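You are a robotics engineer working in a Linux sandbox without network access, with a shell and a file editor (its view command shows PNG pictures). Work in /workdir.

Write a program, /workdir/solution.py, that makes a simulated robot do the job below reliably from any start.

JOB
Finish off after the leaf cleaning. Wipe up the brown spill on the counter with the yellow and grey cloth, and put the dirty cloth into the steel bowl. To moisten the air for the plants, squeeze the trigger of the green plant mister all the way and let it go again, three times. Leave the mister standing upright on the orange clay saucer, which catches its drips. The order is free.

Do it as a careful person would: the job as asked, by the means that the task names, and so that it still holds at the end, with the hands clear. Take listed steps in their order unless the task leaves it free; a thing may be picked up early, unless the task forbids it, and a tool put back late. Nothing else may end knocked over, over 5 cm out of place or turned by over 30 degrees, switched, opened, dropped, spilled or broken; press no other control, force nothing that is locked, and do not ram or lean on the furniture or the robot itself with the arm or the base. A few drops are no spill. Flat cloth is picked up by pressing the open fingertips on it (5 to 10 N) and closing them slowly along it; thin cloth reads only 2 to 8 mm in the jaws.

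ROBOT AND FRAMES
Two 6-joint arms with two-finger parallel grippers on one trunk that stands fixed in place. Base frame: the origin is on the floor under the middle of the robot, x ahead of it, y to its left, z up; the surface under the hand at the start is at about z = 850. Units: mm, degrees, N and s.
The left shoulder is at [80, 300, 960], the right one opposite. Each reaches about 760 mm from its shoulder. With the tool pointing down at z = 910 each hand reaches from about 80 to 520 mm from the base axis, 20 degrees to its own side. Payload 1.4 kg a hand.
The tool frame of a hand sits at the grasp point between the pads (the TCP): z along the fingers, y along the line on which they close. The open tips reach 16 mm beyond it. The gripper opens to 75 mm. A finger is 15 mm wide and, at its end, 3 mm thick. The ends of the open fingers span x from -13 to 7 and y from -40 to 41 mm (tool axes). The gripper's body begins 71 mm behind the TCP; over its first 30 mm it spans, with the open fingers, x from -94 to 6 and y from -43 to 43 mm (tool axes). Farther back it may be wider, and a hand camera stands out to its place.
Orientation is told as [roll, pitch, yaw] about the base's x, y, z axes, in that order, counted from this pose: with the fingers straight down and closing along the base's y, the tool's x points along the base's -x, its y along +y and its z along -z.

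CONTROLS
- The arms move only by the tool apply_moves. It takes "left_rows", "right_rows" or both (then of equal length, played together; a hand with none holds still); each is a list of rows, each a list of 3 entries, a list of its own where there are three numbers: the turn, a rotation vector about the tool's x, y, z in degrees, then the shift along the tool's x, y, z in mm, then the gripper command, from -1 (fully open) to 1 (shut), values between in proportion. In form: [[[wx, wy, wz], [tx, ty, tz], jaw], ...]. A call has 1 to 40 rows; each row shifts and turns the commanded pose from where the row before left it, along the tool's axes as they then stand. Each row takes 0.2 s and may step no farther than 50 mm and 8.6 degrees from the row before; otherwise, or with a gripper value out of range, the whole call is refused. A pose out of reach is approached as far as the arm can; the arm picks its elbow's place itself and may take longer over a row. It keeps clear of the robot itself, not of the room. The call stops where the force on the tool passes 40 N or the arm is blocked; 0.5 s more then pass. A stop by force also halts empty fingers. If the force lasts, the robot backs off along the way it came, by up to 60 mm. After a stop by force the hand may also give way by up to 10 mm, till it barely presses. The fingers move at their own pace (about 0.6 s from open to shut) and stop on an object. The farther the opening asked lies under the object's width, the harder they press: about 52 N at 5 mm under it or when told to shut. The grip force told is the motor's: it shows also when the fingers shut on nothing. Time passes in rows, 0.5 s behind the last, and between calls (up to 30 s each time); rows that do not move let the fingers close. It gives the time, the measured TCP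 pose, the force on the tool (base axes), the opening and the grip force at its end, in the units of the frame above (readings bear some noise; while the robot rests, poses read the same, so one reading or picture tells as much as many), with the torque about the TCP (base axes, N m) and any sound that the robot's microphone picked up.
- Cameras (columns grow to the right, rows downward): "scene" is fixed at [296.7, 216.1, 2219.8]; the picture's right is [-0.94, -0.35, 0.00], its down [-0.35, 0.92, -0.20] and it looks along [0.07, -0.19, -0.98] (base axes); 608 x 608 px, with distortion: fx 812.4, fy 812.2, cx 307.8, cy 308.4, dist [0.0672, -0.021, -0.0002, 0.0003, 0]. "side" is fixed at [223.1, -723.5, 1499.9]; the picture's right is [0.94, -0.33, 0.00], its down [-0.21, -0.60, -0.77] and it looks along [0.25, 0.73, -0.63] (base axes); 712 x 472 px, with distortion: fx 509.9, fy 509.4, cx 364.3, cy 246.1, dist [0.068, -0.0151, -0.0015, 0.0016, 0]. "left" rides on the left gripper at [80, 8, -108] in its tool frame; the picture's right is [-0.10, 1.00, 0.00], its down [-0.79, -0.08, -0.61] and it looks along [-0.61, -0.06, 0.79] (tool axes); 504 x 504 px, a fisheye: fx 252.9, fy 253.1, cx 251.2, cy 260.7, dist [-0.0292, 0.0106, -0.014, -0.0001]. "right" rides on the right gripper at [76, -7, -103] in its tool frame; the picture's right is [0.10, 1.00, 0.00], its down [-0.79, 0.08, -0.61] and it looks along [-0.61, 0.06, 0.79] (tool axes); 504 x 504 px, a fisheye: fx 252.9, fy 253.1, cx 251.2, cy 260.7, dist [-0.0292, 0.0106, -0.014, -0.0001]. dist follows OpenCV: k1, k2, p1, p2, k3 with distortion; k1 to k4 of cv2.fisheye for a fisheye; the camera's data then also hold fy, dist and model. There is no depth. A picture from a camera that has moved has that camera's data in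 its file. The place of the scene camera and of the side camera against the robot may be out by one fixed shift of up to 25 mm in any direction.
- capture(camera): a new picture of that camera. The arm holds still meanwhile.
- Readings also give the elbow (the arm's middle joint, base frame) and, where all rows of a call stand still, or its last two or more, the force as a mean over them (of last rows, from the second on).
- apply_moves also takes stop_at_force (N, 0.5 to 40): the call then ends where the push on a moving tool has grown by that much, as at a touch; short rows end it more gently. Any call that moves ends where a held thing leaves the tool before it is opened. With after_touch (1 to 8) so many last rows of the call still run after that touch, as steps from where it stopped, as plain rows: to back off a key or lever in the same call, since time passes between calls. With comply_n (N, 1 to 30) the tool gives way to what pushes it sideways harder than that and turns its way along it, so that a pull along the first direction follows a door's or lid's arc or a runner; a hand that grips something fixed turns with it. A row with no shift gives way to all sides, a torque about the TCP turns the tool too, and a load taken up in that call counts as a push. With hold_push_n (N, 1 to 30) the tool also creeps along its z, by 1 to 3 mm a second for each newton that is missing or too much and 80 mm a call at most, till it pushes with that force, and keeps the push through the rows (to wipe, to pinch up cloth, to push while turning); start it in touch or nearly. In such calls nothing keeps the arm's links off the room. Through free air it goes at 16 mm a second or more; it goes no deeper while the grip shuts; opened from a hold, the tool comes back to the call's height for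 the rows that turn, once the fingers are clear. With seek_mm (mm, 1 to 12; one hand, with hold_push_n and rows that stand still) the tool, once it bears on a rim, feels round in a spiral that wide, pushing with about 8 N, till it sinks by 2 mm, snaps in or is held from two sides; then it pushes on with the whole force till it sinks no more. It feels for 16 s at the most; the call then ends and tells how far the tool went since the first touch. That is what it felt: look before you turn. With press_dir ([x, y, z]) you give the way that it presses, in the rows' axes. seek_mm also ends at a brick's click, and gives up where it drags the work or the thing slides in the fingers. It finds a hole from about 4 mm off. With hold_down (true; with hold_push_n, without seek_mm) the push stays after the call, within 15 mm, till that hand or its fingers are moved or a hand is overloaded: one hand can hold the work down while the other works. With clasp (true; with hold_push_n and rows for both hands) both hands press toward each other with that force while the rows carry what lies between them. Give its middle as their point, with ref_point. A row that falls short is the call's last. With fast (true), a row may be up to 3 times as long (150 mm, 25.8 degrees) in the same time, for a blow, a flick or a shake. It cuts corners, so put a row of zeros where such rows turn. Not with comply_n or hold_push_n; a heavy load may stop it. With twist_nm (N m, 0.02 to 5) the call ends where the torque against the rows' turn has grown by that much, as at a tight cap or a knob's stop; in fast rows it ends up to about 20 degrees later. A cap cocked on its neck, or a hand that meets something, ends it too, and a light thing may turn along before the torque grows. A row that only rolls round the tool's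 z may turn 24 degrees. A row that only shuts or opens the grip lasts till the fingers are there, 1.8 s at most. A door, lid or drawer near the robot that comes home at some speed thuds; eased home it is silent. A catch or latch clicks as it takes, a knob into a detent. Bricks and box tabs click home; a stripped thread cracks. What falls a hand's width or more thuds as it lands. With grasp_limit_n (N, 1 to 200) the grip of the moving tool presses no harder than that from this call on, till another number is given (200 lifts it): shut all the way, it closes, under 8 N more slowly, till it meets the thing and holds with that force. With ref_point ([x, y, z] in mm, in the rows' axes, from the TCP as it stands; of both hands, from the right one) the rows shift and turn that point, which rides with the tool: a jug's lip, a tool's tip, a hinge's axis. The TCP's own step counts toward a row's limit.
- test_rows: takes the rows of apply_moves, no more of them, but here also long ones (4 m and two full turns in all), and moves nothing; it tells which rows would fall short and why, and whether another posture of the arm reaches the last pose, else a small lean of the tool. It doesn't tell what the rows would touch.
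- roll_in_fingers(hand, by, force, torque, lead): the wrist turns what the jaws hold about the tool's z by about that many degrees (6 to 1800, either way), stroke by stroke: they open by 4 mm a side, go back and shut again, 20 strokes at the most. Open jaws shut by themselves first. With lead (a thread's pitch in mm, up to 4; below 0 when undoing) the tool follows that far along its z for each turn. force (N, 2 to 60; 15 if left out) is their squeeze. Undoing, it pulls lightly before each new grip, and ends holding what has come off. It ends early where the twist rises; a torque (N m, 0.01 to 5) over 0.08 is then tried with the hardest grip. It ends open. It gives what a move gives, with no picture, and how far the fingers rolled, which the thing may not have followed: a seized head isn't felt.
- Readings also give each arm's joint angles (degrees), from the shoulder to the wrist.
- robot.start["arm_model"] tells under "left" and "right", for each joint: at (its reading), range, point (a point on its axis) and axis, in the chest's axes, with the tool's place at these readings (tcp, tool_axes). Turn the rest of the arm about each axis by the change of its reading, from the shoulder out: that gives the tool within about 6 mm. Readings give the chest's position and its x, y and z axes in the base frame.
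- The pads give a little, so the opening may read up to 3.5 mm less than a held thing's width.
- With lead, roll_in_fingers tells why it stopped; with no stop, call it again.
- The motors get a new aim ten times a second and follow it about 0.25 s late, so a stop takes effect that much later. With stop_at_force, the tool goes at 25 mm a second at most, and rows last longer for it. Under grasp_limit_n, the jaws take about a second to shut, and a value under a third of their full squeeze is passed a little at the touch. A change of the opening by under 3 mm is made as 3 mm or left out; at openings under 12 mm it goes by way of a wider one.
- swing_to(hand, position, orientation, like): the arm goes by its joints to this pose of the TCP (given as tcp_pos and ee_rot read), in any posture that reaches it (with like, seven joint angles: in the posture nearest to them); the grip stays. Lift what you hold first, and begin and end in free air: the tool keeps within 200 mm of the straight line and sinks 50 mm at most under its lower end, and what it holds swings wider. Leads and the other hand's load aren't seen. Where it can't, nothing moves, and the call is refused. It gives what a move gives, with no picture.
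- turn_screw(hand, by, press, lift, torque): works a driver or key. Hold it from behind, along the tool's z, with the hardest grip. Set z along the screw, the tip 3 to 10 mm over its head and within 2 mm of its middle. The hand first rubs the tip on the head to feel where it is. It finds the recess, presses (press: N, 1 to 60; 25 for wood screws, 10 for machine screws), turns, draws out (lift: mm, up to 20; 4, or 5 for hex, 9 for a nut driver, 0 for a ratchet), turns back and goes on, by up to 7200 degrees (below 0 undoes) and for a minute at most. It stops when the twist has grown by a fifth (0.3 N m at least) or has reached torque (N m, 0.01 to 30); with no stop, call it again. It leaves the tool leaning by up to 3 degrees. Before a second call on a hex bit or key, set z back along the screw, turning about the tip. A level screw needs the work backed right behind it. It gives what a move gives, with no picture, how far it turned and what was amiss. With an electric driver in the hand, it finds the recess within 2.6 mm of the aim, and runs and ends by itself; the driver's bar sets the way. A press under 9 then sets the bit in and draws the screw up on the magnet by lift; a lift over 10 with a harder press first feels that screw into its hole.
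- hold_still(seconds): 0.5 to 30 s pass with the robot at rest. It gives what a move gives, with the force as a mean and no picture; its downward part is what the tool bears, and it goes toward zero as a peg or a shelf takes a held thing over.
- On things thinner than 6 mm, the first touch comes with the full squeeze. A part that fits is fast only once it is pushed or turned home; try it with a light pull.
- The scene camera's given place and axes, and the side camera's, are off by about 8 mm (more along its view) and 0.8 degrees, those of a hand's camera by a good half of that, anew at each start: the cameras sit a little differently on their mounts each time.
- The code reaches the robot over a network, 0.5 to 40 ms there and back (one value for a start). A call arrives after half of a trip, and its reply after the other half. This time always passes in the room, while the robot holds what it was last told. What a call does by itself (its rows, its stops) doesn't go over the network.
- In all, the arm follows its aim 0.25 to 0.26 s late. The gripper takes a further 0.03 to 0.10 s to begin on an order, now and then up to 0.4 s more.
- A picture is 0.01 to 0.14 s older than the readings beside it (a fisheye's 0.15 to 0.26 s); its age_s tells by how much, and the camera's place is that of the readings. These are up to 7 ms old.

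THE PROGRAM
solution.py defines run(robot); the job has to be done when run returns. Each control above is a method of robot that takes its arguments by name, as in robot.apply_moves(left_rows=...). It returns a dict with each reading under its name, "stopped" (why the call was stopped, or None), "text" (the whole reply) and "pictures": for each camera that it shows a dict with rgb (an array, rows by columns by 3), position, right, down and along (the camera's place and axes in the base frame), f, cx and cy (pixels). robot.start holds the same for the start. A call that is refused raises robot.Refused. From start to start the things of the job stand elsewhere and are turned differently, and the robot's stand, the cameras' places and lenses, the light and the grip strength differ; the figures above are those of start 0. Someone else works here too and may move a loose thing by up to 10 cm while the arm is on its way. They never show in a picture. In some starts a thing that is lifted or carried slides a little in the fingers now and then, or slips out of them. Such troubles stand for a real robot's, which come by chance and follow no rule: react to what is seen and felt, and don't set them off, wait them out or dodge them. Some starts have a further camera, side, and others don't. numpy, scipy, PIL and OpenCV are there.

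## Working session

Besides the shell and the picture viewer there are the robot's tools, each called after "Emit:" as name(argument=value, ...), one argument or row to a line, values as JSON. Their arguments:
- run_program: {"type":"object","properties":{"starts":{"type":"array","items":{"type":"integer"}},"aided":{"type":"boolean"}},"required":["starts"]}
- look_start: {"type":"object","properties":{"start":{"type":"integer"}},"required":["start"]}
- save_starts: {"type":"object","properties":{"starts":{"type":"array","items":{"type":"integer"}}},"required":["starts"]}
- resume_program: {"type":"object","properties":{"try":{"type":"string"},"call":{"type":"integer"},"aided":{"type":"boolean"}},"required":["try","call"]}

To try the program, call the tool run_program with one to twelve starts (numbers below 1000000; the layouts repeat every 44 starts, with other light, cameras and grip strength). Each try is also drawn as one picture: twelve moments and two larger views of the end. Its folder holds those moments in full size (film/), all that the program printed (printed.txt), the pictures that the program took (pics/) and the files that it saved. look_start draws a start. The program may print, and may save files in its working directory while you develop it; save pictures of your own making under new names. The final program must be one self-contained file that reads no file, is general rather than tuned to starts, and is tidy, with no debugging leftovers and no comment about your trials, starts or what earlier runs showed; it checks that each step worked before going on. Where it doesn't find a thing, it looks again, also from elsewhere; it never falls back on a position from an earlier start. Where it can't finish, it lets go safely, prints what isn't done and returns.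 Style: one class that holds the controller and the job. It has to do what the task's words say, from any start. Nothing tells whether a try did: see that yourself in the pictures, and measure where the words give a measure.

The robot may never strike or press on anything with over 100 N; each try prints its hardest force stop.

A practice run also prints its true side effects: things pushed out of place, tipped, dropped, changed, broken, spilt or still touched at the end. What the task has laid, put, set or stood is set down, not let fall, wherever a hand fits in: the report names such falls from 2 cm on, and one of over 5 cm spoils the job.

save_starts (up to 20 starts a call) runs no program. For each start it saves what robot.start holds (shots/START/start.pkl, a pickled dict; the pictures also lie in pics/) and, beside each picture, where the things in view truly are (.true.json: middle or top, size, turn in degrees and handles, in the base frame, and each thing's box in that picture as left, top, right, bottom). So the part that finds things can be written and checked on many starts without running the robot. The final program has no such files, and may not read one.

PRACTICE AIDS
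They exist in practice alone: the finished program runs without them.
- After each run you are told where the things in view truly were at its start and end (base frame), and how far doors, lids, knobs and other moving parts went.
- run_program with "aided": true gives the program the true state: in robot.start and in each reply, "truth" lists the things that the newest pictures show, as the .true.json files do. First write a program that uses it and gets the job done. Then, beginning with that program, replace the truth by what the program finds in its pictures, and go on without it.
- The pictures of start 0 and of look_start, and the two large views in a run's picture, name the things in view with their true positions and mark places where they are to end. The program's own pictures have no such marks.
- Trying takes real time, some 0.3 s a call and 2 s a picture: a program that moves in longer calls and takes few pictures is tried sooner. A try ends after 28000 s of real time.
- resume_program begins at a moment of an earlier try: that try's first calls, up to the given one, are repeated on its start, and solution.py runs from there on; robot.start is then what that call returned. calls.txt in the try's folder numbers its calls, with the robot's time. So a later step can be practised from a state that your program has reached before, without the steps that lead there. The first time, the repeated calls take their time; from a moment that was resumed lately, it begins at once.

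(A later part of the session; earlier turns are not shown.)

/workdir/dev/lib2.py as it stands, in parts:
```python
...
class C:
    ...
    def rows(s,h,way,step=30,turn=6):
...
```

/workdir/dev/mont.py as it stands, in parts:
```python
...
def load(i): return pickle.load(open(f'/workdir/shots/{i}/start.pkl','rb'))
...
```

```bash
cd /workdir && ls -t dev/*.py | head -12; cat runs/033_start113/printed.txt | head -40; ls runs/033_start113; cat $(ls -t dev/e*.py | head -1)
```

```text
dev/gap3.py
dev/gap2.py
dev/plan2.py
dev/p3.py
dev/sm.py
dev/e.py
dev/p2.py
dev/gap.py
dev/p1.py
dev/t1.py
dev/e_drop.py
dev/ho.py
z 1068 p 5.8 n 3 0 z 1028.0 gap 40 ang 6.8 dt 1.1 
z 1120 p 6 n 3 0 z 1064.7 gap 56 ang 8.0 dt 1.3 

z 1068 p 5.8 n 3 0 z 1035.9 gap 32 ang 6.5 dt 1.2 
z 1120 p 6 n 3 0 z 1067.9 gap 52 ang 7.6 dt 1.1 

z 1068 p 5.8 n 3 0 z 1033.1 gap 35 ang 6.9 dt 1.2 
z 1120 p 6 n 3 3 z 1043.7 gap 76 ang 11.7 dt 2.2 stopped in row 6 (right hand): the arm was blocked; 

z 1068 p 5.8 n 3 0 z 1026.1 gap 42 ang 6.8 dt 1.6 stopped in row 3 (right hand): the arm was blocked; 
z 1120 p 6 n 8 0 z 1081.1 gap 39 ang 4.4 dt 2.1 

z 1068 p 0 n 3 0 z 1026.9 gap 41 ang 3.8 dt 1.6 stopped in row 3 (right hand): the arm was blocked; 
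z 1120 p 0 n 3 0 z 1070.9 gap 49 ang 6.5 dt 1.2 

z 1120 p 6 n 6 0 z 1047.1 gap 73 ang 11.0 dt 2.3 stopped in row 6 (right hand): the arm was blocked; 

z 1120 p 6 n 12 0 z 1084.0 gap 36 ang 3.9 dt 3.1 

z 1068 p 5.8 n 3 0 z 1025.8 gap 42 ang 6.9 dt 1.6 stopped in row 3 (right hand): the arm was blocked; 
Traceback (most recent call last):
  File "solution.py", line 28, in run
    go(1068,5.8,3); go(1085,6,1); go(1100,6,1); go(1120,6,1); go(1120,6,5,y=-60); go(1120,6,5); down()
                    ~~^^^^^^^^^^
  File "solution.py", line 16, in go
    r=robot.apply_moves(right_rows=rows+[[[0,0,0],[0,0,0],1]]*zeros,**kw); cmd[:]=P,A
Refused: row 1 steps farther than a row can; nothing moved
calls.txt
film
film.png
pics
printed.txt
solution.py

def run(robot):
    import time
    S=Spy(robot); J=LeafCareFinish(S); t=time.process_time()
    trace(J,S,'sight_mister approach_mister enclose_mister squeeze grip_mister hoist carry_way let_go_mister on_saucer staging_place pinch_cloth plan_wipe spill_left bowl_way hand_over_place cloth_in_bowl attempt'.split())
    try: J.finish()
    finally:
        S.save()
        print('calls',S.n,'t',J.readings['time_s'],'cpu %.0f'%(time.process_time()-t),'clicks',sum('click' in r.get('text','') for _,_,r in S.log),'stops',[(i+1,r['stopped'][:30]) for i,(_,_,r) in enumerate(S.log) if r.get('stopped')][:4],'reach',[i+1 for i,(_,_,r) in enumerate(S.log) if 'out of reach' in r.get('text','')][:6],'heard',[(i+1,l[7:30]) for i,(_,_,r) in enumerate(S.log) for l in r.get('text','').split('\n') if l.startswith('heard') and 'click' not in l])
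```

```bash
cd /workdir && cat > dev/x_block.py <<'E'
import numpy as np
from scipy.spatial.transform import Rotation as Ro
np.set_printoptions(precision=1,suppress=True,linewidth=200)
D=np.diag([-1.,1,-1])
def att(e): return Ro.from_euler('xyz',e,degrees=True).as_matrix()@D
def eul(A): return Ro.from_matrix(A@D).as_euler('xyz',degrees=True)
def rv(M): return Ro.from_matrix(M).as_rotvec(degrees=True)
def tn(v): return Ro.from_rotvec(np.array(v,float),degrees=True).as_matrix()
def run(robot):
    r=robot.hold_still(seconds=0.5); last=[r]
    P0,A0=np.array(r['right_tcp_pos']),att(r['right_ee_rot'])
    side=np.cross([0,0,1],[np.cos(np.radians(39.5)),np.sin(np.radians(39.5)),0])
    cmd=[P0+[1.5,.8,-6.7],A0]
    def show(tag,r):
        P,A=np.array(r['right_tcp_pos']),att(r['right_ee_rot'])
        print(tag,'z %.1f'%P[2],'gap',cmd[0]-P,'ang %.1f'%np.linalg.norm(rv(cmd[1]@A.T)),'dt %.1f'%(r['time_s']-last[0]['time_s']),'Fz',r['right_wrist_force'][2],(r['stopped'] or '')[:60]); last[0]=r
        if r['stopped']: cmd[:]=P,A
        return r
    def goal(z,p,y): return np.array([P0[0],P0[1]+y,z]),tn(-p*side)@A0
    def go(z,p,n,y=0,**kw):
        G,B=goal(z,p,y); rows=[]; P,A=cmd; w=rv(B@A.T)
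        for i in range(1,n+1):
            Q,C=cmd[0]+(G-cmd[0])*i/n,tn(w*i/n)@cmd[1]
            rows.append([rv(A.T@C).tolist(),(A.T@(Q-P)).tolist(),1]); P,A=Q,C
        r=robot.apply_moves(right_rows=rows,**kw); cmd[:]=P,A
        show('rows %d %d %d %s'%(z,y,n,kw),r)
        if r['stopped']: show('    hold',robot.hold_still(seconds=1.5))
        return r
    def swing(z,p,y=0):
        G,B=goal(z,p,y)
        try: r=robot.swing_to(hand='right',position=G.tolist(),orientation=eul(B).tolist(),like=last[0]['right_joint angles'])
        except robot.Refused as e: print('refused',e); return
        cmd[:]=G,B; show('swing %d %d'%(z,y),r)
        return r
    go(1140,5,12)
    for i in range(6): go(1140,5,6,y=-40*(i%2==0))
    print()
    for i in range(6):
        r=swing(1140,5,y=-40*(i%2==0))
        if i==0 and r: print(r['text'][-400:])
        show('    hold',robot.hold_still(seconds=1))
    print()
    for kw in ({'stop_at_force':40},{'fast':True},{'comply_n':30}):
        for i in range(4): go(1140,5,6,y=-40*(i%2==0),**kw)
        print()
    go(1020,0,14)
E
cp dev/x_block.py solution.py; sed -n 72,77p runs/036_start113/calls.txt | cut -c1-120
```

```text
72 75.0 s apply_moves
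73 76.0 s hold_still
74 76.0 s capture
75 79.5 s apply_moves
76 81.9 s apply_moves
77 82.9 s hold_still
```

Emit:
resume_program(
  try="036_start113",
  call=74,
  aided=true,
)

```text
start 113: the program ran to its end; ended at 131 s after 33 calls; force stops 0; side effects: mister/cap is still touched; picture: runs/037_start113/film.png
truly, at the start (base frame, mm): microfibre cloth middle [457.0, 190.0, 856.0], its own corners [[582.0, 112.0, 853.0], [598.0, 179.0, 858.0], [346.0, 129.0, 859.0], [323.0, 117.0, 854.0]], 57% lying open; steel mixing bowl middle [450.0, -220.0, 912.0], turned -90.0 degrees; trigger of the mister middle [660.0, 79.0, 1030.0], turned to -0.0 degrees (shut 0.0, open 20.0); plant mister middle [660.0, 40.0, 931.0], turned -90.0 degrees; plant saucer middle [708.0, -228.0, 864.0], turned 178.0 degrees; mid-height leaf at the front of the middle plant middle [543.0, 451.0, 1011.0], turned to 0.0 degrees (shut 0.0, open 55.0); wilted leaf middle [608.0, 420.0, 975.0], turned -90.0 degrees; largest low leaf at the front of the middle plant middle [560.0, 486.0, 988.0], turned to 0.0 degrees (shut 0.0, open 55.0); long leaf of the back plant middle [630.0, 280.0, 1054.0], turned to 0.4 degrees (shut 0.0, open 55.0); low leaf at the front right of the left plant middle [380.0, 609.0, 952.0], turned to 0.5 degrees (shut 0.0, open 55.0); dark leaf of the left plant middle [501.0, 563.0, 1040.0], turned to 0.8 degrees (shut 0.0, open 55.0); mid-height leaf at the front right of the middle p middle [624.0, 410.0, 1004.0], turned to 0.3 degrees (shut 0.0, open 55.0); stalk of the mid-height leaf at the front of the m middle [595.0, 479.0, 1003.0], turned to 0.1 degrees (shut 0.0, open -45.0); high leaf at the front of the middle plant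 middle [569.0, 521.0, 1029.0], turned to 0.1 degrees (shut 0.0, open 55.0); second largest low leaf at the front of the middle middle [578.0, 513.0, 982.0], turned to -0.0 degrees (shut 0.0, open 55.0); stalk of the largest low leaf at the front of the  middle [602.0, 488.0, 979.0], turned to 0.0 degrees (shut 0.0, open -45.0)
truly, at the end (base frame, mm): microfibre cloth middle [457.0, 190.0, 856.0], its own corners [[582.0, 112.0, 853.0], [598.0, 179.0, 858.0], [346.0, 129.0, 859.0], [323.0, 117.0, 854.0]], 57% lying open; steel mixing bowl middle [450.0, -220.0, 912.0], turned -90.0 degrees; trigger of the mister middle [659.0, 85.0, 1030.0], turned to -0.0 degrees (shut 0.0, open 20.0); plant mister middle [661.0, 45.0, 931.0], turned -88.0 degrees; plant saucer middle [708.0, -228.0, 864.0], turned 178.0 degrees; spray head of the mister middle [661.0, 55.0, 967.0], turned -88.0 degrees; low leaf at the front right of the back plant middle [720.0, 208.0, 923.0], turned to 0.0 degrees (shut 0.0, open 55.0); mid-height leaf at the front right of the back pla middle [762.0, 221.0, 1027.0], turned to 0.1 degrees (shut 0.0, open 55.0); stalk of the low leaf at the front right of the ba middle [758.0, 230.0, 977.0], turned to -0.0 degrees (shut 0.0, open -45.0); larger mid-height leaf at the right of the back pl middle [856.0, 164.0, 1005.0], turned to 0.5 degrees (shut 0.0, open 55.0); smaller high leaf at the right of the back plant middle [800.0, 203.0, 1112.0], turned to 0.1 degrees (shut 0.0, open 55.0); larger high leaf at the right of the back plant middle [826.0, 205.0, 1074.0], turned to 0.0 degrees (shut 0.0, open 55.0); long leaf of the back plant middle [630.0, 280.0, 1054.0], turned to 0.4 degrees (shut 0.0, open 55.0); stalk of the mid-height leaf at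 the front right of middle [786.0, 256.0, 1002.0], turned to 0.0 degrees (shut 0.0, open -45.0); stalk of the long leaf of the back plant middle [722.0, 287.0, 1033.0], turned to 0.1 degrees (shut 0.0, open -45.0); mid-height leaf at the front of the middle plant middle [543.0, 451.0, 1011.0], turned to 0.0 degrees (shut 0.0, open 55.0)
truly, parts that move: trigger of the mister turns from 0 (shut) to 20 (open) degrees: -0 at the start, -0 to 20 on the way, -0 at the end; mid-height leaf at the front of the middle plant turns from 0 (shut) to 55 (open) degrees: 0 at the start, 0 to 0 on the way, 0 at the end; largest low leaf at the front of the middle plant turns from 0 (shut) to 55 (open) degrees: 0 at the start, 0 to 0 on the way, 0 at the end; long leaf of the back plant turns from 0 (shut) to 55 (open) degrees: 0.4 at the start, 0.4 to 0.4 on the way, 0.4 at the end; low leaf at the front right of the left plant turns from 0 (shut) to 55 (open) degrees: 0.5 at the start, 0.5 to 0.5 on the way, 0.5 at the end; dark leaf of the left plant turns from 0 (shut) to 55 (open) degrees: 0.8 at the start, 0.8 to 0.8 on the way, 0.8 at the end; mid-height leaf at the front right of the middle p turns from 0 (shut) to 55 (open) degrees: 0.3 at the start, 0.3 to 0.3 on the way, 0.3 at the end; stalk of the mid-height leaf at the front of the m turns from 0 (shut) to -45 (open) degrees: 0.1 at the start, 0.1 to 0.1 on the way, 0.1 at the end
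8.9 gap [-3.4 -1.  31.1] ang 5.8 dt 1.8 Fz -5.8 
rows 1140 -40 6 {} z 1091.1 gap [-5.5 -4.8 48.9] ang 8.1 dt 1.7 Fz -2.6 
rows 1140 0 6 {} z 1107.9 gap [-4.1 -0.1 32.1] ang 5.9 dt 1.8 Fz -2.4 

swing 1140 -40 z 1083.9 gap [-4.8 -3.3 56.1] ang 8.7 dt 0.9 Fz -2.7 
4.0]
right_tcp_pos: [648.3, 15.4, 1083.9]
right_ee_rot: [111.1, -85.6, -108.9]
right_wrist_force: [9.8, 7.5, -2.7]
right_moment: [-0.09, 0.12, -0.03]
right_opening: 28.3
right_gripper_force: 54.0
right_joint angles: [36.0, 42.1, 0.0, 69.7, -23.7, 124.0, 3.0]
right_elbow: [218.9, -183.9, 1156.0]
chest position: [0.4, 0.1, 960.1]
chest axes: [[1.0, 0.0, -0.0001], [0.0, 1.0, 0.0], [0.0001, 0.0, 1.0]]
    hold z 1086.5 gap [-5.  -3.5 53.5] ang 7.6 dt 1.5 Fz -3.4 
swing 1140 0 z 1118.8 gap [ 0.  -0.5 21.2] ang 3.9 dt 0.9 Fz -5.7 
    hold z 1118.6 gap [ 0.3 -1.2 21.4] ang 3.9 dt 1.5 Fz -4.7 
swing 1140 -40 z 1079.9 gap [-5.1 -3.5 60.1] ang 8.9 dt 0.9 Fz -3.1 
    hold z 1087.1 gap [-4.4 -2.5 52.9] ang 7.7 dt 1.5 Fz -2.9 
swing 1140 0 z 1116.9 gap [-0.1 -0.3 23.1] ang 4.0 dt 0.9 Fz -5.1 
    hold z 1116.5 gap [ 0.2 -0.8 23.5] ang 4.1 dt 1.5 Fz -3.8 
swing 1140 -40 z 1081.4 gap [-5.3 -2.4 58.6] ang 8.6 dt 0.9 Fz -3.2 
    hold z 1083.2 gap [-5.2 -2.6 56.8] ang 8.2 dt 1.5 Fz -3.7 
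swing 1140 0 z 1120.1 gap [ 0.4  0.3 19.9] ang 3.6 dt 0.9 Fz -4.8 
    hold z 1119.7 gap [ 0.6 -0.1 20.3] ang 3.7 dt 1.6 Fz -4.0 

rows 1140 -40 6 {'stop_at_force': 40} z 1088.9 gap [-3.6 -3.5 51.1] ang 7.6 dt 2.1 Fz -2.0 
rows 1140 0 6 {'stop_at_force': 40} z 1109.3 gap [-1.3  0.7 30.7] ang 4.9 dt 2.2 Fz -4.7 
rows 1140 -40 6 {'stop_at_force': 40} z 1089.9 gap [-3.1 -3.2 50.1] ang 7.6 dt 2.1 Fz -2.2 
rows 1140 0 6 {'stop_at_force': 40} z 1109.4 gap [-0.8  1.  30.6] ang 4.9 dt 2.2 Fz -4.9 

rows 1140 -40 6 {'fast': True} z 1091.1 gap [-3.6 -4.5 48.9] ang 7.4 dt 1.7 Fz -2.4 
rows 1140 0 6 {'fast': True} z 1108.9 gap [-1.4  1.6 31.1] ang 5.1 dt 1.8 Fz -4.6 
rows 1140 -40 6 {'fast': True} z 1090.5 gap [-3.9 -3.6 49.5] ang 7.4 dt 1.7 Fz -2.3 
rows 1140 0 6 {'fast': True} z 1107.6 gap [-1.9  0.7 32.4] ang 5.2 dt 1.8 Fz -6.0 

rows 1140 -40 6 {'comply_n': 30} z 1090.9 gap [-4.4 -3.7 49.1] ang 7.4 dt 1.7 Fz -2.2 
rows 1140 0 6 {'comply_n': 30} z 1107.3 gap [-2.   0.3 32.7] ang 5.2 dt 1.7 Fz -4.4 
rows 1140 -40 6 {'comply_n': 30} z 1090.2 gap [-4.  -3.4 49.8] ang 7.4 dt 1.8 Fz -2.1 
rows 1140 0 6 {'comply_n': 30} z 1108.3 gap [-1.8  0.6 31.7] ang 5.1 dt 1.7 Fz -5.1 

rows 1020 0 14 {} z 1025.8 gap [ 0.5  0.9 -5.8] ang 0.3 dt 3.5 Fz 1.9
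```

```bash
cd /workdir && head -22 runs/037_start113/printed.txt
```

```text
rows 1140 0 12 {} z 1091.1 gap [-5.  -3.4 48.9] ang 7.6 dt 2.9 Fz -5.8 
rows 1140 -40 6 {} z 1091.8 gap [-5.6 -4.1 48.2] ang 8.3 dt 1.8 Fz -1.9 
rows 1140 0 6 {} z 1109.9 gap [-4.  -0.6 30.1] ang 5.9 dt 1.7 Fz -5.5 
rows 1140 -40 6 {} z 1092.1 gap [-5.2 -4.9 47.9] ang 8.0 dt 1.7 Fz -2.5 
rows 1140 0 6 {} z 1108.9 gap [-3.4 -1.  31.1] ang 5.8 dt 1.8 Fz -5.8 
rows 1140 -40 6 {} z 1091.1 gap [-5.5 -4.8 48.9] ang 8.1 dt 1.7 Fz -2.6 
rows 1140 0 6 {} z 1107.9 gap [-4.1 -0.1 32.1] ang 5.9 dt 1.8 Fz -2.4 

swing 1140 -40 z 1083.9 gap [-4.8 -3.3 56.1] ang 8.7 dt 0.9 Fz -2.7 
4.0]
right_tcp_pos: [648.3, 15.4, 1083.9]
right_ee_rot: [111.1, -85.6, -108.9]
right_wrist_force: [9.8, 7.5, -2.7]
right_moment: [-0.09, 0.12, -0.03]
right_opening: 28.3
right_gripper_force: 54.0
right_joint angles: [36.0, 42.1, 0.0, 69.7, -23.7, 124.0, 3.0]
right_elbow: [218.9, -183.9, 1156.0]
chest position: [0.4, 0.1, 960.1]
chest axes: [[1.0, 0.0, -0.0001], [0.0, 1.0, 0.0], [0.0001, 0.0, 1.0]]
    hold z 1086.5 gap [-5.  -3.5 53.5] ang 7.6 dt 1.5 Fz -3.4 
swing 1140 0 z 1118.8 gap [ 0.  -0.5 21.2] ang 3.9 dt 0.9 Fz -5.7 
```

```bash
cd /workdir && python - <<'E'
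s=open('dev/x_block.py').read()
s=s.replace("def go(z,p,n,y=0,**kw):","def go(z,p,n,y=0,zeros=0,**kw):").replace("right_rows=rows,**kw","right_rows=rows+[[[0,0,0],[0,0,0],1]]*zeros,**kw").replace("'rows %d %d %d %s'%(z,y,n,kw)","'rows %d %d %d+%d %s'%(z,y,n,zeros,kw)")
s=s[:s.index("    go(1140,5,12)")]+'''    go(1150,5,13)
    for z in (0,2,4,8):
        for i in range(2): go(1150,5,12,y=-40*(i%2==0),zeros=z)
    print()
    for i in range(3): swing(1150,5,y=-40)
    for i in range(3): swing(1150,5,y=0)
    print()
    for i in range(3): go(1150,5,1)
    for i in range(2):
        go(1185,5,12); go(1150,5,12,zeros=4)
    print()
    for kw in ({'stop_at_force':40},{'fast':True},{'comply_n':30},{'twist_nm':5}):
        for i in range(2): go(1150,5,12,y=-40*(i%2==0),zeros=4,**kw)
    go(1020,0,14)
'''
s=s.replace("        if i==0 and r: print(r['text'][-400:])\n","")
open('solution.py','w').write(s)
E
```

```text
(no output)
```

Emit:
resume_program(
  try="036_start113",
  call=74,
  aided=true,
)

```text
start 113: the program ran to its end; ended at 163 s after 32 calls; force stops 0; side effects: mister/cap is still touched; picture: runs/038_start113/film.png
truly, at the start (base frame, mm): microfibre cloth middle [457.0, 190.0, 856.0], its own corners [[582.0, 112.0, 853.0], [598.0, 179.0, 858.0], [346.0, 129.0, 859.0], [323.0, 117.0, 854.0]], 57% lying open; steel mixing bowl middle [450.0, -220.0, 912.0], turned -90.0 degrees; trigger of the mister middle [660.0, 79.0, 1030.0], turned to -0.0 degrees (shut 0.0, open 20.0); plant mister middle [660.0, 40.0, 931.0], turned -90.0 degrees; plant saucer middle [708.0, -228.0, 864.0], turned 178.0 degrees; mid-height leaf at the front of the middle plant middle [543.0, 451.0, 1011.0], turned to 0.0 degrees (shut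 0.0, open 55.0); wilted leaf middle [608.0, 420.0, 975.0], turned -90.0 degrees; largest low leaf at the front of the middle plant middle [560.0, 486.0, 988.0], turned to 0.0 degrees (shut 0.0, open 55.0); long leaf of the back plant middle [630.0, 280.0, 1054.0], turned to 0.4 degrees (shut 0.0, open 55.0); low leaf at the front right of the left plant middle [380.0, 609.0, 952.0], turned to 0.5 degrees (shut 0.0, open 55.0); dark leaf of the left plant middle [501.0, 563.0, 1040.0], turned to 0.8 degrees (shut 0.0, open 55.0); mid-height leaf at the front right of the middle p middle [624.0, 410.0, 1004.0], turned to 0.3 degrees (shut 0.0, open 55.0); stalk of the mid-height leaf at the front of the m middle [595.0, 479.0, 1003.0], turned to 0.1 degrees (shut 0.0, open -45.0); high leaf at the front of the middle plant middle [569.0, 521.0, 1029.0], turned to 0.1 degrees (shut 0.0, open 55.0); second largest low leaf at the front of the middle middle [578.0, 513.0, 982.0], turned to -0.0 degrees (shut 0.0, open 55.0); stalk of the largest low leaf at the front of the  middle [602.0, 488.0, 979.0], turned to 0.0 degrees (shut 0.0, open -45.0)
truly, at the end (base frame, mm): microfibre cloth middle [457.0, 190.0, 856.0], its own corners [[582.0, 112.0, 853.0], [598.0, 179.0, 858.0], [346.0, 129.0, 859.0], [323.0, 117.0, 854.0]], 57% lying open; steel mixing bowl middle [450.0, -220.0, 912.0], turned -90.0 degrees; trigger of the mister middle [659.0, 85.0, 1030.0], turned to -0.0 degrees (shut 0.0, open 20.0); plant mister middle [661.0, 46.0, 931.0], turned -88.0 degrees; plant saucer middle [708.0, -228.0, 864.0], turned 178.0 degrees; spray head of the mister middle [661.0, 55.0, 967.0], turned -88.0 degrees; low leaf at the front right of the back plant middle [720.0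, 208.0, 923.0], turned to 0.0 degrees (shut 0.0, open 55.0); mid-height leaf at the front right of the back pla middle [762.0, 221.0, 1027.0], turned to 0.1 degrees (shut 0.0, open 55.0); stalk of the low leaf at the front right of the ba middle [758.0, 230.0, 977.0], turned to -0.0 degrees (shut 0.0, open -45.0); larger mid-height leaf at the right of the back pl middle [856.0, 164.0, 1005.0], turned to 0.5 degrees (shut 0.0, open 55.0); smaller high leaf at the right of the back plant middle [800.0, 203.0, 1112.0], turned to 0.1 degrees (shut 0.0, open 55.0); larger high leaf at the right of the back plant middle [826.0, 205.0, 1074.0], turned to 0.0 degrees (shut 0.0, open 55.0); long leaf of the back plant middle [630.0, 280.0, 1054.0], turned to 0.4 degrees (shut 0.0, open 55.0); stalk of the mid-height leaf at the front right of middle [786.0, 256.0, 1002.0], turned to 0.0 degrees (shut 0.0, open -45.0); stalk of the long leaf of the back plant middle [722.0, 287.0, 1033.0], turned to 0.1 degrees (shut 0.0, open -45.0); mid-height leaf at the front of the middle plant middle [543.0, 451.0, 1011.0], turned to 0.0 degrees (shut 0.0, open 55.0)
truly, parts that move: trigger of the mister turns from 0 (shut) to 20 (open) degrees: -0 at the start, -0 to -0 on the way, -0 at the end; mid-height leaf at the front of the middle plant turns from 0 (shut) to 55 (open) degrees: 0 at the start, 0 to 0 on the way, 0 at the end; largest low leaf at the front of the middle plant turns from 0 (shut) to 55 (open) degrees: 0 at the start, 0 to 0 on the way, 0 at the end; long leaf of the back plant turns from 0 (shut) to 55 (open) degrees: 0.4 at the start, 0.4 to 0.4 on the way, 0.4 at the end; low leaf at the front right of the left plant turns from 0 (shut) to 55 (open) degrees: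 0.5 at the start, 0.5 to 0.5 on the way, 0.5 at the end; dark leaf of the left plant turns from 0 (shut) to 55 (open) degrees: 0.8 at the start, 0.8 to 0.8 on the way, 0.8 at the end; mid-height leaf at the front right of the middle p turns from 0 (shut) to 55 (open) degrees: 0.3 at the start, 0.3 to 0.3 on the way, 0.3 at the end; stalk of the mid-height leaf at the front of the m turns from 0 (shut) to -45 (open) degrees: 0.1 at the start, 0.1 to 0.1 on the way, 0.1 at the end
rows 1150 0 13+0 {} z 1100.7 gap [-4.8 -3.7 49.3] ang 7.6 dt 3.1 Fz -7.0 
rows 1150 -40 12+0 {} z 1100.7 gap [-6.  -5.  49.3] ang 8.0 dt 3.0 Fz -1.6 
rows 1150 0 12+0 {} z 1118.7 gap [-3.4  0.1 31.3] ang 5.5 dt 2.9 Fz -5.2 
rows 1150 -40 12+2 {} z 1100.3 gap [-6.4 -4.8 49.7] ang 8.0 dt 3.4 Fz -2.2 
rows 1150 0 12+2 {} z 1119.5 gap [-3.5 -0.4 30.5] ang 5.5 dt 3.3 Fz -5.7 
rows 1150 -40 12+4 {} z 1100.5 gap [-5.9 -4.9 49.5] ang 8.1 dt 3.7 Fz -2.3 
rows 1150 0 12+4 {} z 1118.8 gap [-3.3 -1.1 31.2] ang 5.5 dt 3.8 Fz -5.4 
rows 1150 -40 12+8 {} z 1100.0 gap [-5.8 -4.4 50. ] ang 8.0 dt 4.5 Fz -2.0 
rows 1150 0 12+8 {} z 1119.9 gap [-4.4 -0.3 30.1] ang 5.5 dt 4.6 Fz -3.8 

swing 1150 -40 z 1094.5 gap [-4.8 -4.2 55.5] ang 8.6 dt 0.9 Fz -1.9 
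swing 1150 -40 z 1094.4 gap [-5.1 -3.8 55.6] ang 8.6 dt 0.7 Fz -3.0 
swing 1150 -40 z 1094.5 gap [-5.1 -3.8 55.5] ang 8.6 dt 0.8 Fz -2.7 
swing 1150 0 z 1128.4 gap [-0.1 -0.4 21.6] ang 4.0 dt 0.8 Fz -4.6 
swing 1150 0 z 1128.2 gap [ 0.2 -1.1 21.8] ang 4.0 dt 0.8 Fz -3.2 
swing 1150 0 z 1128.2 gap [ 0.1 -1.1 21.8] ang 4.0 dt 0.7 Fz -4.3 

rows 1150 0 1+0 {} z 1128.1 gap [ 0.1 -1.1 21.9] ang 4.0 dt 0.8 Fz -4.3 
rows 1150 0 1+0 {} z 1128.0 gap [ 0.1 -1.1 22. ] ang 4.0 dt 0.7 Fz -4.1 
rows 1150 0 1+0 {} z 1128.0 gap [ 0.1 -1.1 22. ] ang 4.0 dt 0.7 Fz -4.2 
rows 1185 0 12+0 {} z 1155.2 gap [-1.  -2.2 29.8] ang 4.9 dt 3.0 Fz -7.0 
rows 1150 0 12+4 {} z 1103.1 gap [-4.6 -4.7 46.9] ang 6.9 dt 3.7 Fz -1.2 
rows 1185 0 12+0 {} z 1154.7 gap [-1.1 -1.8 30.3] ang 4.9 dt 3.0 Fz -4.2 
rows 1150 0 12+4 {} z 1102.8 gap [-4.3 -4.5 47.2] ang 7.1 dt 3.7 Fz -1.8 

rows 1150 -40 12+4 {'stop_at_force': 40} z 1099.7 gap [-3.9 -3.7 50.3] ang 7.7 dt 3.8 Fz -2.3 
rows 1150 0 12+4 {'stop_at_force': 40} z 1118.4 gap [-2.  -0.1 31.6] ang 5.3 dt 3.7 Fz -4.8 
rows 1150 -40 12+4 {'fast': True} z 1099.9 gap [-3.8 -4.2 50.1] ang 7.7 dt 3.7 Fz -2.6 
rows 1150 0 12+4 {'fast': True} z 1118.5 gap [-1.6  0.  31.5] ang 5.3 dt 3.8 Fz -4.4 
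rows 1150 -40 12+4 {'comply_n': 30} z 1099.5 gap [-3.6 -3.5 50.5] ang 7.7 dt 3.7 Fz -2.2 
rows 1150 0 12+4 {'comply_n': 30} z 1118.8 gap [-1.3  0.5 31.2] ang 5.2 dt 3.8 Fz -4.3 
rows 1150 -40 12+4 {'twist_nm': 5} z 1100.3 gap [-3.3 -3.7 49.7] ang 7.7 dt 3.7 Fz -1.1 
rows 1150 0 12+4 {'twist_nm': 5} z 1118.8 gap [-1.4  0.3 31.2] ang 5.3 dt 3.8 Fz -3.6 
rows 1020 0 14+0 {} z 1025.1 gap [-0.3  1.8 -5.1] ang 0.4 dt 3.3 Fz 2.0
```

```bash
cd /workdir && cat runs/038_start113/printed.txt
```

```text
rows 1150 0 13+0 {} z 1100.7 gap [-4.8 -3.7 49.3] ang 7.6 dt 3.1 Fz -7.0 
rows 1150 -40 12+0 {} z 1100.7 gap [-6.  -5.  49.3] ang 8.0 dt 3.0 Fz -1.6 
rows 1150 0 12+0 {} z 1118.7 gap [-3.4  0.1 31.3] ang 5.5 dt 2.9 Fz -5.2 
rows 1150 -40 12+2 {} z 1100.3 gap [-6.4 -4.8 49.7] ang 8.0 dt 3.4 Fz -2.2 
rows 1150 0 12+2 {} z 1119.5 gap [-3.5 -0.4 30.5] ang 5.5 dt 3.3 Fz -5.7 
rows 1150 -40 12+4 {} z 1100.5 gap [-5.9 -4.9 49.5] ang 8.1 dt 3.7 Fz -2.3 
rows 1150 0 12+4 {} z 1118.8 gap [-3.3 -1.1 31.2] ang 5.5 dt 3.8 Fz -5.4 
rows 1150 -40 12+8 {} z 1100.0 gap [-5.8 -4.4 50. ] ang 8.0 dt 4.5 Fz -2.0 
rows 1150 0 12+8 {} z 1119.9 gap [-4.4 -0.3 30.1] ang 5.5 dt 4.6 Fz -3.8 

swing 1150 -40 z 1094.5 gap [-4.8 -4.2 55.5] ang 8.6 dt 0.9 Fz -1.9 
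swing 1150 -40 z 1094.4 gap [-5.1 -3.8 55.6] ang 8.6 dt 0.7 Fz -3.0 
swing 1150 -40 z 1094.5 gap [-5.1 -3.8 55.5] ang 8.6 dt 0.8 Fz -2.7 
swing 1150 0 z 1128.4 gap [-0.1 -0.4 21.6] ang 4.0 dt 0.8 Fz -4.6 
swing 1150 0 z 1128.2 gap [ 0.2 -1.1 21.8] ang 4.0 dt 0.8 Fz -3.2 
swing 1150 0 z 1128.2 gap [ 0.1 -1.1 21.8] ang 4.0 dt 0.7 Fz -4.3 

rows 1150 0 1+0 {} z 1128.1 gap [ 0.1 -1.1 21.9] ang 4.0 dt 0.8 Fz -4.3 
rows 1150 0 1+0 {} z 1128.0 gap [ 0.1 -1.1 22. ] ang 4.0 dt 0.7 Fz -4.1 
rows 1150 0 1+0 {} z 1128.0 gap [ 0.1 -1.1 22. ] ang 4.0 dt 0.7 Fz -4.2 
rows 1185 0 12+0 {} z 1155.2 gap [-1.  -2.2 29.8] ang 4.9 dt 3.0 Fz -7.0 
rows 1150 0 12+4 {} z 1103.1 gap [-4.6 -4.7 46.9] ang 6.9 dt 3.7 Fz -1.2 
rows 1185 0 12+0 {} z 1154.7 gap [-1.1 -1.8 30.3] ang 4.9 dt 3.0 Fz -4.2 
rows 1150 0 12+4 {} z 1102.8 gap [-4.3 -4.5 47.2] ang 7.1 dt 3.7 Fz -1.8 

rows 1150 -40 12+4 {'stop_at_force': 40} z 1099.7 gap [-3.9 -3.7 50.3] ang 7.7 dt 3.8 Fz -2.3 
rows 1150 0 12+4 {'stop_at_force': 40} z 1118.4 gap [-2.  -0.1 31.6] ang 5.3 dt 3.7 Fz -4.8 
rows 1150 -40 12+4 {'fast': True} z 1099.9 gap [-3.8 -4.2 50.1] ang 7.7 dt 3.7 Fz -2.6 
rows 1150 0 12+4 {'fast': True} z 1118.5 gap [-1.6  0.  31.5] ang 5.3 dt 3.8 Fz -4.4 
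rows 1150 -40 12+4 {'comply_n': 30} z 1099.5 gap [-3.6 -3.5 50.5] ang 7.7 dt 3.7 Fz -2.2 
rows 1150 0 12+4 {'comply_n': 30} z 1118.8 gap [-1.3  0.5 31.2] ang 5.2 dt 3.8 Fz -4.3 
rows 1150 -40 12+4 {'twist_nm': 5} z 1100.3 gap [-3.3 -3.7 49.7] ang 7.7 dt 3.7 Fz -1.1 
rows 1150 0 12+4 {'twist_nm': 5} z 1118.8 gap [-1.4  0.3 31.2] ang 5.3 dt 3.8 Fz -3.6 
rows 1020 0 14+0 {} z 1025.1 gap [-0.3  1.8 -5.1] ang 0.4 dt 3.3 Fz 2.0 
```

```bash
cd /workdir && python - <<'E'
import pickle,numpy as np
np.set_printoptions(precision=2,suppress=True,linewidth=200)
L=pickle.load(open('/workdir/runs/036_start113/log.pkl','rb'))
for i in (74,75,79,81,82,88):
    print(i+1,L[i][0],L[i][2]['stopped'] is not None); print(np.array([[*w,*t,j] for w,t,j in L[i][1]['right_rows']])[[0,1,-2,-1]])
calls=[(k,kw) for k,kw,r in L[74:94] if k!='capture']
open('solution.py','w').write('''
CALLS=%r
def run(robot):
    t=robot.start['time_s'] if 'time_s' in robot.start else 0
    for k,kw in CALLS:
        r=getattr(robot,k)(**kw); print(k,len(kw.get('right_rows',[])),r['right_tcp_pos'],'dt %%.1f'%%(r['time_s']-t),r['right_wrist_force'],(r['stopped'] or '')[:20]); t=r['time_s']
'''%calls)
E
```

```text
75 apply_moves True
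[[-0.05 -0.53  0.37 -8.92  0.75  0.25  1.  ]
 [-0.05 -0.53  0.37 -8.91  0.81  0.33  1.  ]
 [-0.05 -0.53  0.37 -8.79  1.32  1.07  1.  ]
 [-0.05 -0.53  0.37 -8.77  1.37  1.15  1.  ]]
76 apply_moves False
[[-0.05 -0.58  0.42 -8.61  0.43  0.07  1.  ]
 [-0.05 -0.58  0.42 -8.61  0.5   0.16  1.  ]
 [-0.05 -0.58  0.42 -8.55  0.87  0.68  1.  ]
 [-0.05 -0.58  0.42 -8.54  0.94  0.77  1.  ]]
80 apply_moves False
[[ -0.92  -2.91   1.67  -6.85 -14.18   6.04   1.  ]
 [ -0.92  -0.58   0.01   3.56 -14.92   5.67   1.  ]
 [ -0.44  -0.25  -0.38  -1.62 -15.93   6.6    1.  ]
 [ -0.56  -0.75  -0.24  -6.02 -17.09   6.28   1.  ]]
82 apply_moves True
[[ -0.32   0.3   -0.57   3.21 -14.96   6.45   1.  ]
 [ -0.44  -0.2   -0.43  -1.19 -16.12   6.21   1.  ]
 [ -0.44  -0.16  -0.45  -0.88 -16.23   5.94   1.  ]
 [ -0.52   0.4   -0.63   3.8  -17.41   6.8    1.  ]]
83 apply_moves True
[[-0.06 -0.88  0.19 -8.28  0.5   0.06  1.  ]
 [-0.06 -0.88  0.19 -8.27  0.53  0.19  1.  ]
 [-0.06 -0.88  0.19 -8.21  0.69  0.95  1.  ]
 [-0.06 -0.88  0.19 -8.19  0.72  1.07  1.  ]]
89 apply_moves True
[[ -1.01  -3.43   0.12  -2.21 -12.06   0.15   1.  ]
 [ -0.88   0.12  -0.6   12.86 -12.46  -0.37   1.  ]
 [ -0.87   0.19  -0.6   13.42 -12.15  -0.9    1.  ]
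 [ -3.33   0.5   -0.37   3.75  -1.5    0.74   1.  ]]
```

Emit:
resume_program(
  try="036_start113",
  call=74,
  aided=true,
)

```text
start 113: the program ran to its end; ended at 112 s after 15 calls; force stops 0; side effects: mister/cap is still touched; picture: runs/039_start113/film.png
truly, at the start (base frame, mm): microfibre cloth middle [457.0, 190.0, 856.0], its own corners [[582.0, 112.0, 853.0], [598.0, 179.0, 858.0], [346.0, 129.0, 859.0], [323.0, 117.0, 854.0]], 57% lying open; steel mixing bowl middle [450.0, -220.0, 912.0], turned -90.0 degrees; trigger of the mister middle [660.0, 79.0, 1030.0], turned to -0.0 degrees (shut 0.0, open 20.0); plant mister middle [660.0, 40.0, 931.0], turned -90.0 degrees; plant saucer middle [708.0, -228.0, 864.0], turned 178.0 degrees; mid-height leaf at the front of the middle plant middle [543.0, 451.0, 1011.0], turned to 0.0 degrees (shut 0.0, open 55.0); wilted leaf middle [608.0, 420.0, 975.0], turned -90.0 degrees; largest low leaf at the front of the middle plant middle [560.0, 486.0, 988.0], turned to 0.0 degrees (shut 0.0, open 55.0); long leaf of the back plant middle [630.0, 280.0, 1054.0], turned to 0.4 degrees (shut 0.0, open 55.0); low leaf at the front right of the left plant middle [380.0, 609.0, 952.0], turned to 0.5 degrees (shut 0.0, open 55.0); dark leaf of the left plant middle [501.0, 563.0, 1040.0], turned to 0.8 degrees (shut 0.0, open 55.0); mid-height leaf at the front right of the middle p middle [624.0, 410.0, 1004.0], turned to 0.3 degrees (shut 0.0, open 55.0); stalk of the mid-height leaf at the front of the m middle [595.0, 479.0, 1003.0], turned to 0.1 degrees (shut 0.0, open -45.0); high leaf at the front of the middle plant middle [569.0, 521.0, 1029.0], turned to 0.1 degrees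 (shut 0.0, open 55.0); second largest low leaf at the front of the middle middle [578.0, 513.0, 982.0], turned to -0.0 degrees (shut 0.0, open 55.0); stalk of the largest low leaf at the front of the  middle [602.0, 488.0, 979.0], turned to 0.0 degrees (shut 0.0, open -45.0)
truly, at the end (base frame, mm): microfibre cloth middle [457.0, 190.0, 856.0], its own corners [[582.0, 112.0, 853.0], [598.0, 179.0, 858.0], [346.0, 129.0, 859.0], [323.0, 117.0, 854.0]], 57% lying open; steel mixing bowl middle [450.0, -220.0, 912.0], turned -90.0 degrees; trigger of the mister middle [715.0, -127.0, 1158.0], turned to -0.0 degrees (shut 0.0, open 20.0); plant mister middle [718.0, -166.0, 1059.0], turned -75.0 degrees; plant saucer middle [708.0, -228.0, 864.0], turned 178.0 degrees; spray head of the mister middle [718.0, -157.0, 1094.0], turned -75.0 degrees; mid-height leaf at the front of the middle plant middle [543.0, 451.0, 1011.0], turned to 0.0 degrees (shut 0.0, open 55.0); dark leaf of the left plant middle [501.0, 563.0, 1040.0], turned to 0.8 degrees (shut 0.0, open 55.0); low leaf at the front right of the left plant middle [380.0, 609.0, 952.0], turned to 0.5 degrees (shut 0.0, open 55.0); largest low leaf at the front of the middle plant middle [560.0, 486.0, 988.0], turned to 0.0 degrees (shut 0.0, open 55.0); mid-height leaf at the front right of the left pla middle [439.0, 631.0, 1027.0], turned to 0.0 degrees (shut 0.0, open 55.0); high leaf at the front of the middle plant middle [569.0, 521.0, 1029.0], turned to 0.1 degrees (shut 0.0, open 55.0); wilted leaf middle [608.0, 420.0, 975.0], turned -90.0 degrees; second largest low leaf at the front of the middle middle [578.0, 513.0, 982.0], turned to -0.0 degrees (shut 0.0, open 55.0); mid-height leaf at the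 front right of the middle p middle [624.0, 410.0, 1004.0], turned to 0.3 degrees (shut 0.0, open 55.0); smaller high leaf at the front of the left plant middle [386.0, 683.0, 1077.0], turned to 0.1 degrees (shut 0.0, open 55.0)
truly, parts that move: trigger of the mister turns from 0 (shut) to 20 (open) degrees: -0 at the start, -0 to -0 on the way, -0 at the end; mid-height leaf at the front of the middle plant turns from 0 (shut) to 55 (open) degrees: 0 at the start, 0 to 0 on the way, 0 at the end; largest low leaf at the front of the middle plant turns from 0 (shut) to 55 (open) degrees: 0 at the start, 0 to 0 on the way, 0 at the end; long leaf of the back plant turns from 0 (shut) to 55 (open) degrees: 0.4 at the start, 0.4 to 0.4 on the way, 0.4 at the end; low leaf at the front right of the left plant turns from 0 (shut) to 55 (open) degrees: 0.5 at the start, 0.5 to 0.5 on the way, 0.5 at the end; dark leaf of the left plant turns from 0 (shut) to 55 (open) degrees: 0.8 at the start, 0.8 to 0.8 on the way, 0.8 at the end; mid-height leaf at the front right of the middle p turns from 0 (shut) to 55 (open) degrees: 0.3 at the start, 0.3 to 0.3 on the way, 0.3 at the end; stalk of the mid-height leaf at the front of the m turns from 0 (shut) to -45 (open) degrees: 0.1 at the start, 0.1 to 0.1 on the way, 0.1 at the end
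apply_moves 12 [643.7, 55.0, 1073.4] dt 3.1 [3.9, 4.9, -5.4] 
apply_moves 9 [637.1, 49.1, 1122.1] dt 2.8 [0.4, 0.2, -0.5] stopped in row 9 (ri
hold_still 0 [637.0, 49.2, 1121.9] dt 1.1 [0.9, 0.5, -1.1] 
apply_moves 5 [679.0, -23.2, 1095.2] dt 1.5 [8.5, 5.8, -3.3] 
apply_moves 5 [716.9, -102.1, 1102.8] dt 1.5 [-9.2, -2.9, -6.2] 
apply_moves 9 [711.5, -103.3, 1116.6] dt 2.9 [0.7, 0.2, -1.0] stopped in row 9 (ri
apply_moves 9 [707.7, -104.5, 1123.6] dt 2.8 [0.3, 0.2, -1.5] stopped in row 9 (ri
apply_moves 10 [702.9, -105.9, 1142.9] dt 3.1 [0.6, 0.2, -1.3] stopped in row 10 (r
hold_still 0 [703.0, -105.9, 1142.7] dt 1.0 [0.7, -0.4, -1.1] 
apply_moves 6 [724.0, -161.5, 1079.5] dt 1.9 [0.7, 1.2, 1.3] 
apply_moves 9 [719.1, -161.7, 1092.2] dt 2.8 [0.9, -0.6, -0.7] stopped in row 9 (ri
apply_moves 9 [715.7, -161.8, 1101.3] dt 2.8 [0.6, 1.0, -0.8] stopped in row 9 (ri
apply_moves 10 [711.2, -162.5, 1123.1] dt 3.1 [-0.4, -0.2, -1.3] stopped in row 10 (r
apply_moves 8 [710.2, -162.3, 1129.1] dt 2.6 [-0.5, 0.0, -0.4] stopped in row 8 (ri
apply_moves 10 [707.7, -162.5, 1156.8] dt 3.1 [0.0, 0.3, -1.2] stopped in row 10 (r
```

```bash
cd /workdir && python - <<'E'
s=open('dev/x_block.py').read()
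s=s.replace("def go(z,p,n,y=0,**kw):","def go(z,p,n,y=0,zeros=0,**kw):").replace("right_rows=rows,**kw","right_rows=rows+[[[0,0,0],[0,0,0],1]]*zeros,**kw").replace("'rows %d %d %d %s'%(z,y,n,kw)","'rows z%d p%d y%d %d+%d %s'%(z,p,y,n,zeros,kw)")
s=s.replace("        if r['stopped']: show('    hold',robot.hold_still(seconds=1.5))\n","        show('        hold',robot.hold_still(seconds=1))\n")
s=s.replace("cmd[:]=G,B; show('swing %d %d'%(z,y),r)","cmd[:]=G,B; show('    swing %d %d'%(z,y),r)")
s=s[:s.index("    go(1140,5,12)")]+'''    go(1130,5,13)
    for p,n,z in ((5,9,0),(10,9,0),(5,20,0),(10,20,0),(5,4,0),(5,9,4),(10,9,4),(0,9,0)):
        go(1205,p,n,zeros=z); swing(1130,5)
    for p in (5,10,0): swing(1205,p); swing(1130,5)
    go(1020,0,14)
'''
open('solution.py','w').write(s)
E
```

```text
(no output)
```

Emit:
resume_program(
  try="036_start113",
  call=74,
  aided=true,
)

```text
start 113: the program ran to its end; ended at 137 s after 35 calls; force stops 1, the hardest at 40 N; side effects: mister/cap is still touched; picture: runs/040_start113/film.png
truly, at the start (base frame, mm): microfibre cloth middle [457.0, 190.0, 856.0], its own corners [[582.0, 112.0, 853.0], [598.0, 179.0, 858.0], [346.0, 129.0, 859.0], [323.0, 117.0, 854.0]], 57% lying open; steel mixing bowl middle [450.0, -220.0, 912.0], turned -90.0 degrees; trigger of the mister middle [660.0, 79.0, 1030.0], turned to -0.0 degrees (shut 0.0, open 20.0); plant mister middle [660.0, 40.0, 931.0], turned -90.0 degrees; plant saucer middle [708.0, -228.0, 864.0], turned 178.0 degrees; mid-height leaf at the front of the middle plant middle [543.0, 451.0, 1011.0], turned to 0.0 degrees (shut 0.0, open 55.0); wilted leaf middle [608.0, 420.0, 975.0], turned -90.0 degrees; largest low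 leaf at the front of the middle plant middle [560.0, 486.0, 988.0], turned to 0.0 degrees (shut 0.0, open 55.0); long leaf of the back plant middle [630.0, 280.0, 1054.0], turned to 0.4 degrees (shut 0.0, open 55.0); low leaf at the front right of the left plant middle [380.0, 609.0, 952.0], turned to 0.5 degrees (shut 0.0, open 55.0); dark leaf of the left plant middle [501.0, 563.0, 1040.0], turned to 0.8 degrees (shut 0.0, open 55.0); mid-height leaf at the front right of the middle p middle [624.0, 410.0, 1004.0], turned to 0.3 degrees (shut 0.0, open 55.0); stalk of the mid-height leaf at the front of the m middle [595.0, 479.0, 1003.0], turned to 0.1 degrees (shut 0.0, open -45.0); high leaf at the front of the middle plant middle [569.0, 521.0, 1029.0], turned to 0.1 degrees (shut 0.0, open 55.0); second largest low leaf at the front of the middle middle [578.0, 513.0, 982.0], turned to -0.0 degrees (shut 0.0, open 55.0); stalk of the largest low leaf at the front of the  middle [602.0, 488.0, 979.0], turned to 0.0 degrees (shut 0.0, open -45.0)
truly, at the end (base frame, mm): microfibre cloth middle [457.0, 190.0, 856.0], its own corners [[582.0, 112.0, 853.0], [598.0, 179.0, 858.0], [346.0, 129.0, 859.0], [323.0, 117.0, 854.0]], 57% lying open; steel mixing bowl middle [450.0, -220.0, 912.0], turned -90.0 degrees; trigger of the mister middle [660.0, 88.0, 1031.0], turned to -0.0 degrees (shut 0.0, open 20.0); plant mister middle [662.0, 49.0, 931.0], turned -89.0 degrees; plant saucer middle [708.0, -228.0, 864.0], turned 178.0 degrees; spray head of the mister middle [662.0, 58.0, 967.0], turned -89.0 degrees; low leaf at the front right of the back plant middle [720.0, 208.0, 923.0], turned to 0.0 degrees (shut 0.0, open 55.0); mid-height leaf at the front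 right of the back pla middle [762.0, 221.0, 1027.0], turned to 0.1 degrees (shut 0.0, open 55.0); stalk of the low leaf at the front right of the ba middle [758.0, 230.0, 977.0], turned to -0.0 degrees (shut 0.0, open -45.0); larger mid-height leaf at the right of the back pl middle [856.0, 164.0, 1005.0], turned to 0.5 degrees (shut 0.0, open 55.0); smaller high leaf at the right of the back plant middle [800.0, 203.0, 1112.0], turned to 0.1 degrees (shut 0.0, open 55.0); larger high leaf at the right of the back plant middle [826.0, 205.0, 1074.0], turned to 0.0 degrees (shut 0.0, open 55.0); long leaf of the back plant middle [630.0, 280.0, 1054.0], turned to 0.4 degrees (shut 0.0, open 55.0); stalk of the mid-height leaf at the front right of middle [786.0, 256.0, 1002.0], turned to 0.0 degrees (shut 0.0, open -45.0); stalk of the long leaf of the back plant middle [722.0, 287.0, 1033.0], turned to 0.1 degrees (shut 0.0, open -45.0); mid-height leaf at the front of the middle plant middle [543.0, 451.0, 1011.0], turned to 0.0 degrees (shut 0.0, open 55.0)
truly, parts that move: trigger of the mister turns from 0 (shut) to 20 (open) degrees: -0 at the start, -0 to -0 on the way, -0 at the end; mid-height leaf at the front of the middle plant turns from 0 (shut) to 55 (open) degrees: 0 at the start, 0 to 0 on the way, 0 at the end; largest low leaf at the front of the middle plant turns from 0 (shut) to 55 (open) degrees: 0 at the start, 0 to 0 on the way, 0 at the end; long leaf of the back plant turns from 0 (shut) to 55 (open) degrees: 0.4 at the start, 0.4 to 0.4 on the way, 0.4 at the end; low leaf at the front right of the left plant turns from 0 (shut) to 55 (open) degrees: 0.5 at the start, 0.5 to 0.5 on the way, 0.5 at the end; dark leaf of the left plant turns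 from 0 (shut) to 55 (open) degrees: 0.8 at the start, 0.8 to 0.8 on the way, 0.8 at the end; mid-height leaf at the front right of the middle p turns from 0 (shut) to 55 (open) degrees: 0.3 at the start, 0.3 to 0.3 on the way, 0.3 at the end; stalk of the mid-height leaf at the front of the m turns from 0 (shut) to -45 (open) degrees: 0.1 at the start, 0.1 to 0.1 on the way, 0.1 at the end
3.6 Fz -2.1 stopped in row 13 (right hand): the arm was blocked; the com
        hold z 1056.6 gap [ 0.1 -0.1  0.3] ang 0.0 dt 1.5 Fz -1.2 
rows z1205 p5 y0 9+0 {} z 1200.7 gap [4.4 4.  4.3] ang 0.8 dt 2.4 Fz -6.6 
        hold z 1200.1 gap [4.4 3.5 4.9] ang 0.9 dt 1.5 Fz -7.8 
    swing 1130 0 z 1079.7 gap [-4.8 -3.1 50.3] ang 7.8 dt 1.0 Fz -1.7 
rows z1205 p10 y0 9+0 {} z 1172.7 gap [-3.2 -3.8 32.3] ang 5.8 dt 2.4 Fz -9.3 
        hold z 1173.0 gap [-3.7 -2.7 32. ] ang 5.7 dt 1.6 Fz -5.9 
    swing 1130 0 z 1070.7 gap [-5.2 -4.8 59.3] ang 8.3 dt 0.9 Fz -2.0 
rows z1205 p5 y0 20+0 {} z 1175.2 gap [-3.4 -3.6 29.8] ang 5.0 dt 4.5 Fz -5.7 
        hold z 1175.4 gap [-3.7 -2.8 29.6] ang 5.0 dt 1.6 Fz -7.3 
    swing 1130 0 z 1071.0 gap [-5.3 -5.  59. ] ang 8.6 dt 1.0 Fz -2.4 
rows z1205 p10 y0 20+0 {} z 1172.3 gap [-2.4 -3.  32.7] ang 5.7 dt 4.6 Fz -3.6 
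        hold z 1172.4 gap [-2.4 -3.  32.6] ang 5.7 dt 1.5 Fz -4.0 
    swing 1130 0 z 1068.9 gap [-5.2 -3.6 61.1] ang 8.7 dt 0.9 Fz -2.6 
rows z1205 p5 y0 4+0 {} z 1180.1 gap [-1.5 -1.6 24.9] ang 4.2 dt 1.4 Fz -10.1 
        hold z 1173.9 gap [-1.7 -1.9 31.1] ang 5.3 dt 1.5 Fz -7.9 
    swing 1130 0 z 1079.2 gap [-3.9 -4.  50.8] ang 7.8 dt 1.0 Fz -2.2 
rows z1205 p5 y0 9+4 {} z 1172.9 gap [-1.8 -1.  32.1] ang 5.3 dt 3.1 Fz -7.9 
        hold z 1173.0 gap [-1.8 -1.  32. ] ang 5.3 dt 1.6 Fz -7.9 
    swing 1130 0 z 1076.8 gap [-5.3 -3.5 53.2] ang 7.9 dt 1.0 Fz -1.7 
rows z1205 p10 y0 9+4 {} z 1175.0 gap [-3.2 -2.7 30. ] ang 5.3 dt 3.1 Fz -6.2 
        hold z 1175.0 gap [-3.2 -2.8 30. ] ang 5.3 dt 1.6 Fz -5.6 
    swing 1130 0 z 1067.5 gap [-5.4 -3.7 62.5] ang 8.8 dt 0.9 Fz -5.3 
rows z1205 p0 y0 9+0 {} z 1182.3 gap [-0.5  0.1 22.7] ang 3.9 dt 2.3 Fz -4.6 
        hold z 1148.5 gap [-4.3 -3.  56.5] ang 8.4 dt 1.6 Fz -18.5 
    swing 1130 0 z 1093.2 gap [-4.8 -5.4 36.8] ang 21.7 dt 0.8 Fz -0.9 stopped (right hand): the force on the tool passed its limit
    swing 1205 0 z 1157.8 gap [-6.4 -7.6 47.2] ang 7.1 dt 0.8 Fz -2.1 
    swing 1130 0 z 1078.7 gap [-5.2 -4.7 51.3] ang 7.7 dt 1.0 Fz -0.1 
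    swing 1205 0 z 1182.7 gap [-0.8 -1.8 22.3] ang 4.6 dt 1.0 Fz -6.0 
    swing 1130 0 z 1070.0 gap [-4.5 -4.2 60. ] ang 8.4 dt 0.9 Fz -2.2 
    swing 1205 0 z 1193.8 gap [ 1.3  2.4 11.2] ang 2.3 dt 1.2 Fz -6.3 
    swing 1130 0 z 1073.1 gap [-5.5 -5.3 56.9] ang 8.4 dt 1.2 Fz -1.1 
rows z1020 p0 y0 14+0 {} z 1025.8 gap [-0.4 -0.5 -5.8] ang 0.4 dt 3.4 Fz 1.8 
        hold z 1025.9 gap [-0.4 -0.5 -5.9] ang 0.4 dt 1.5 Fz 1.6
```

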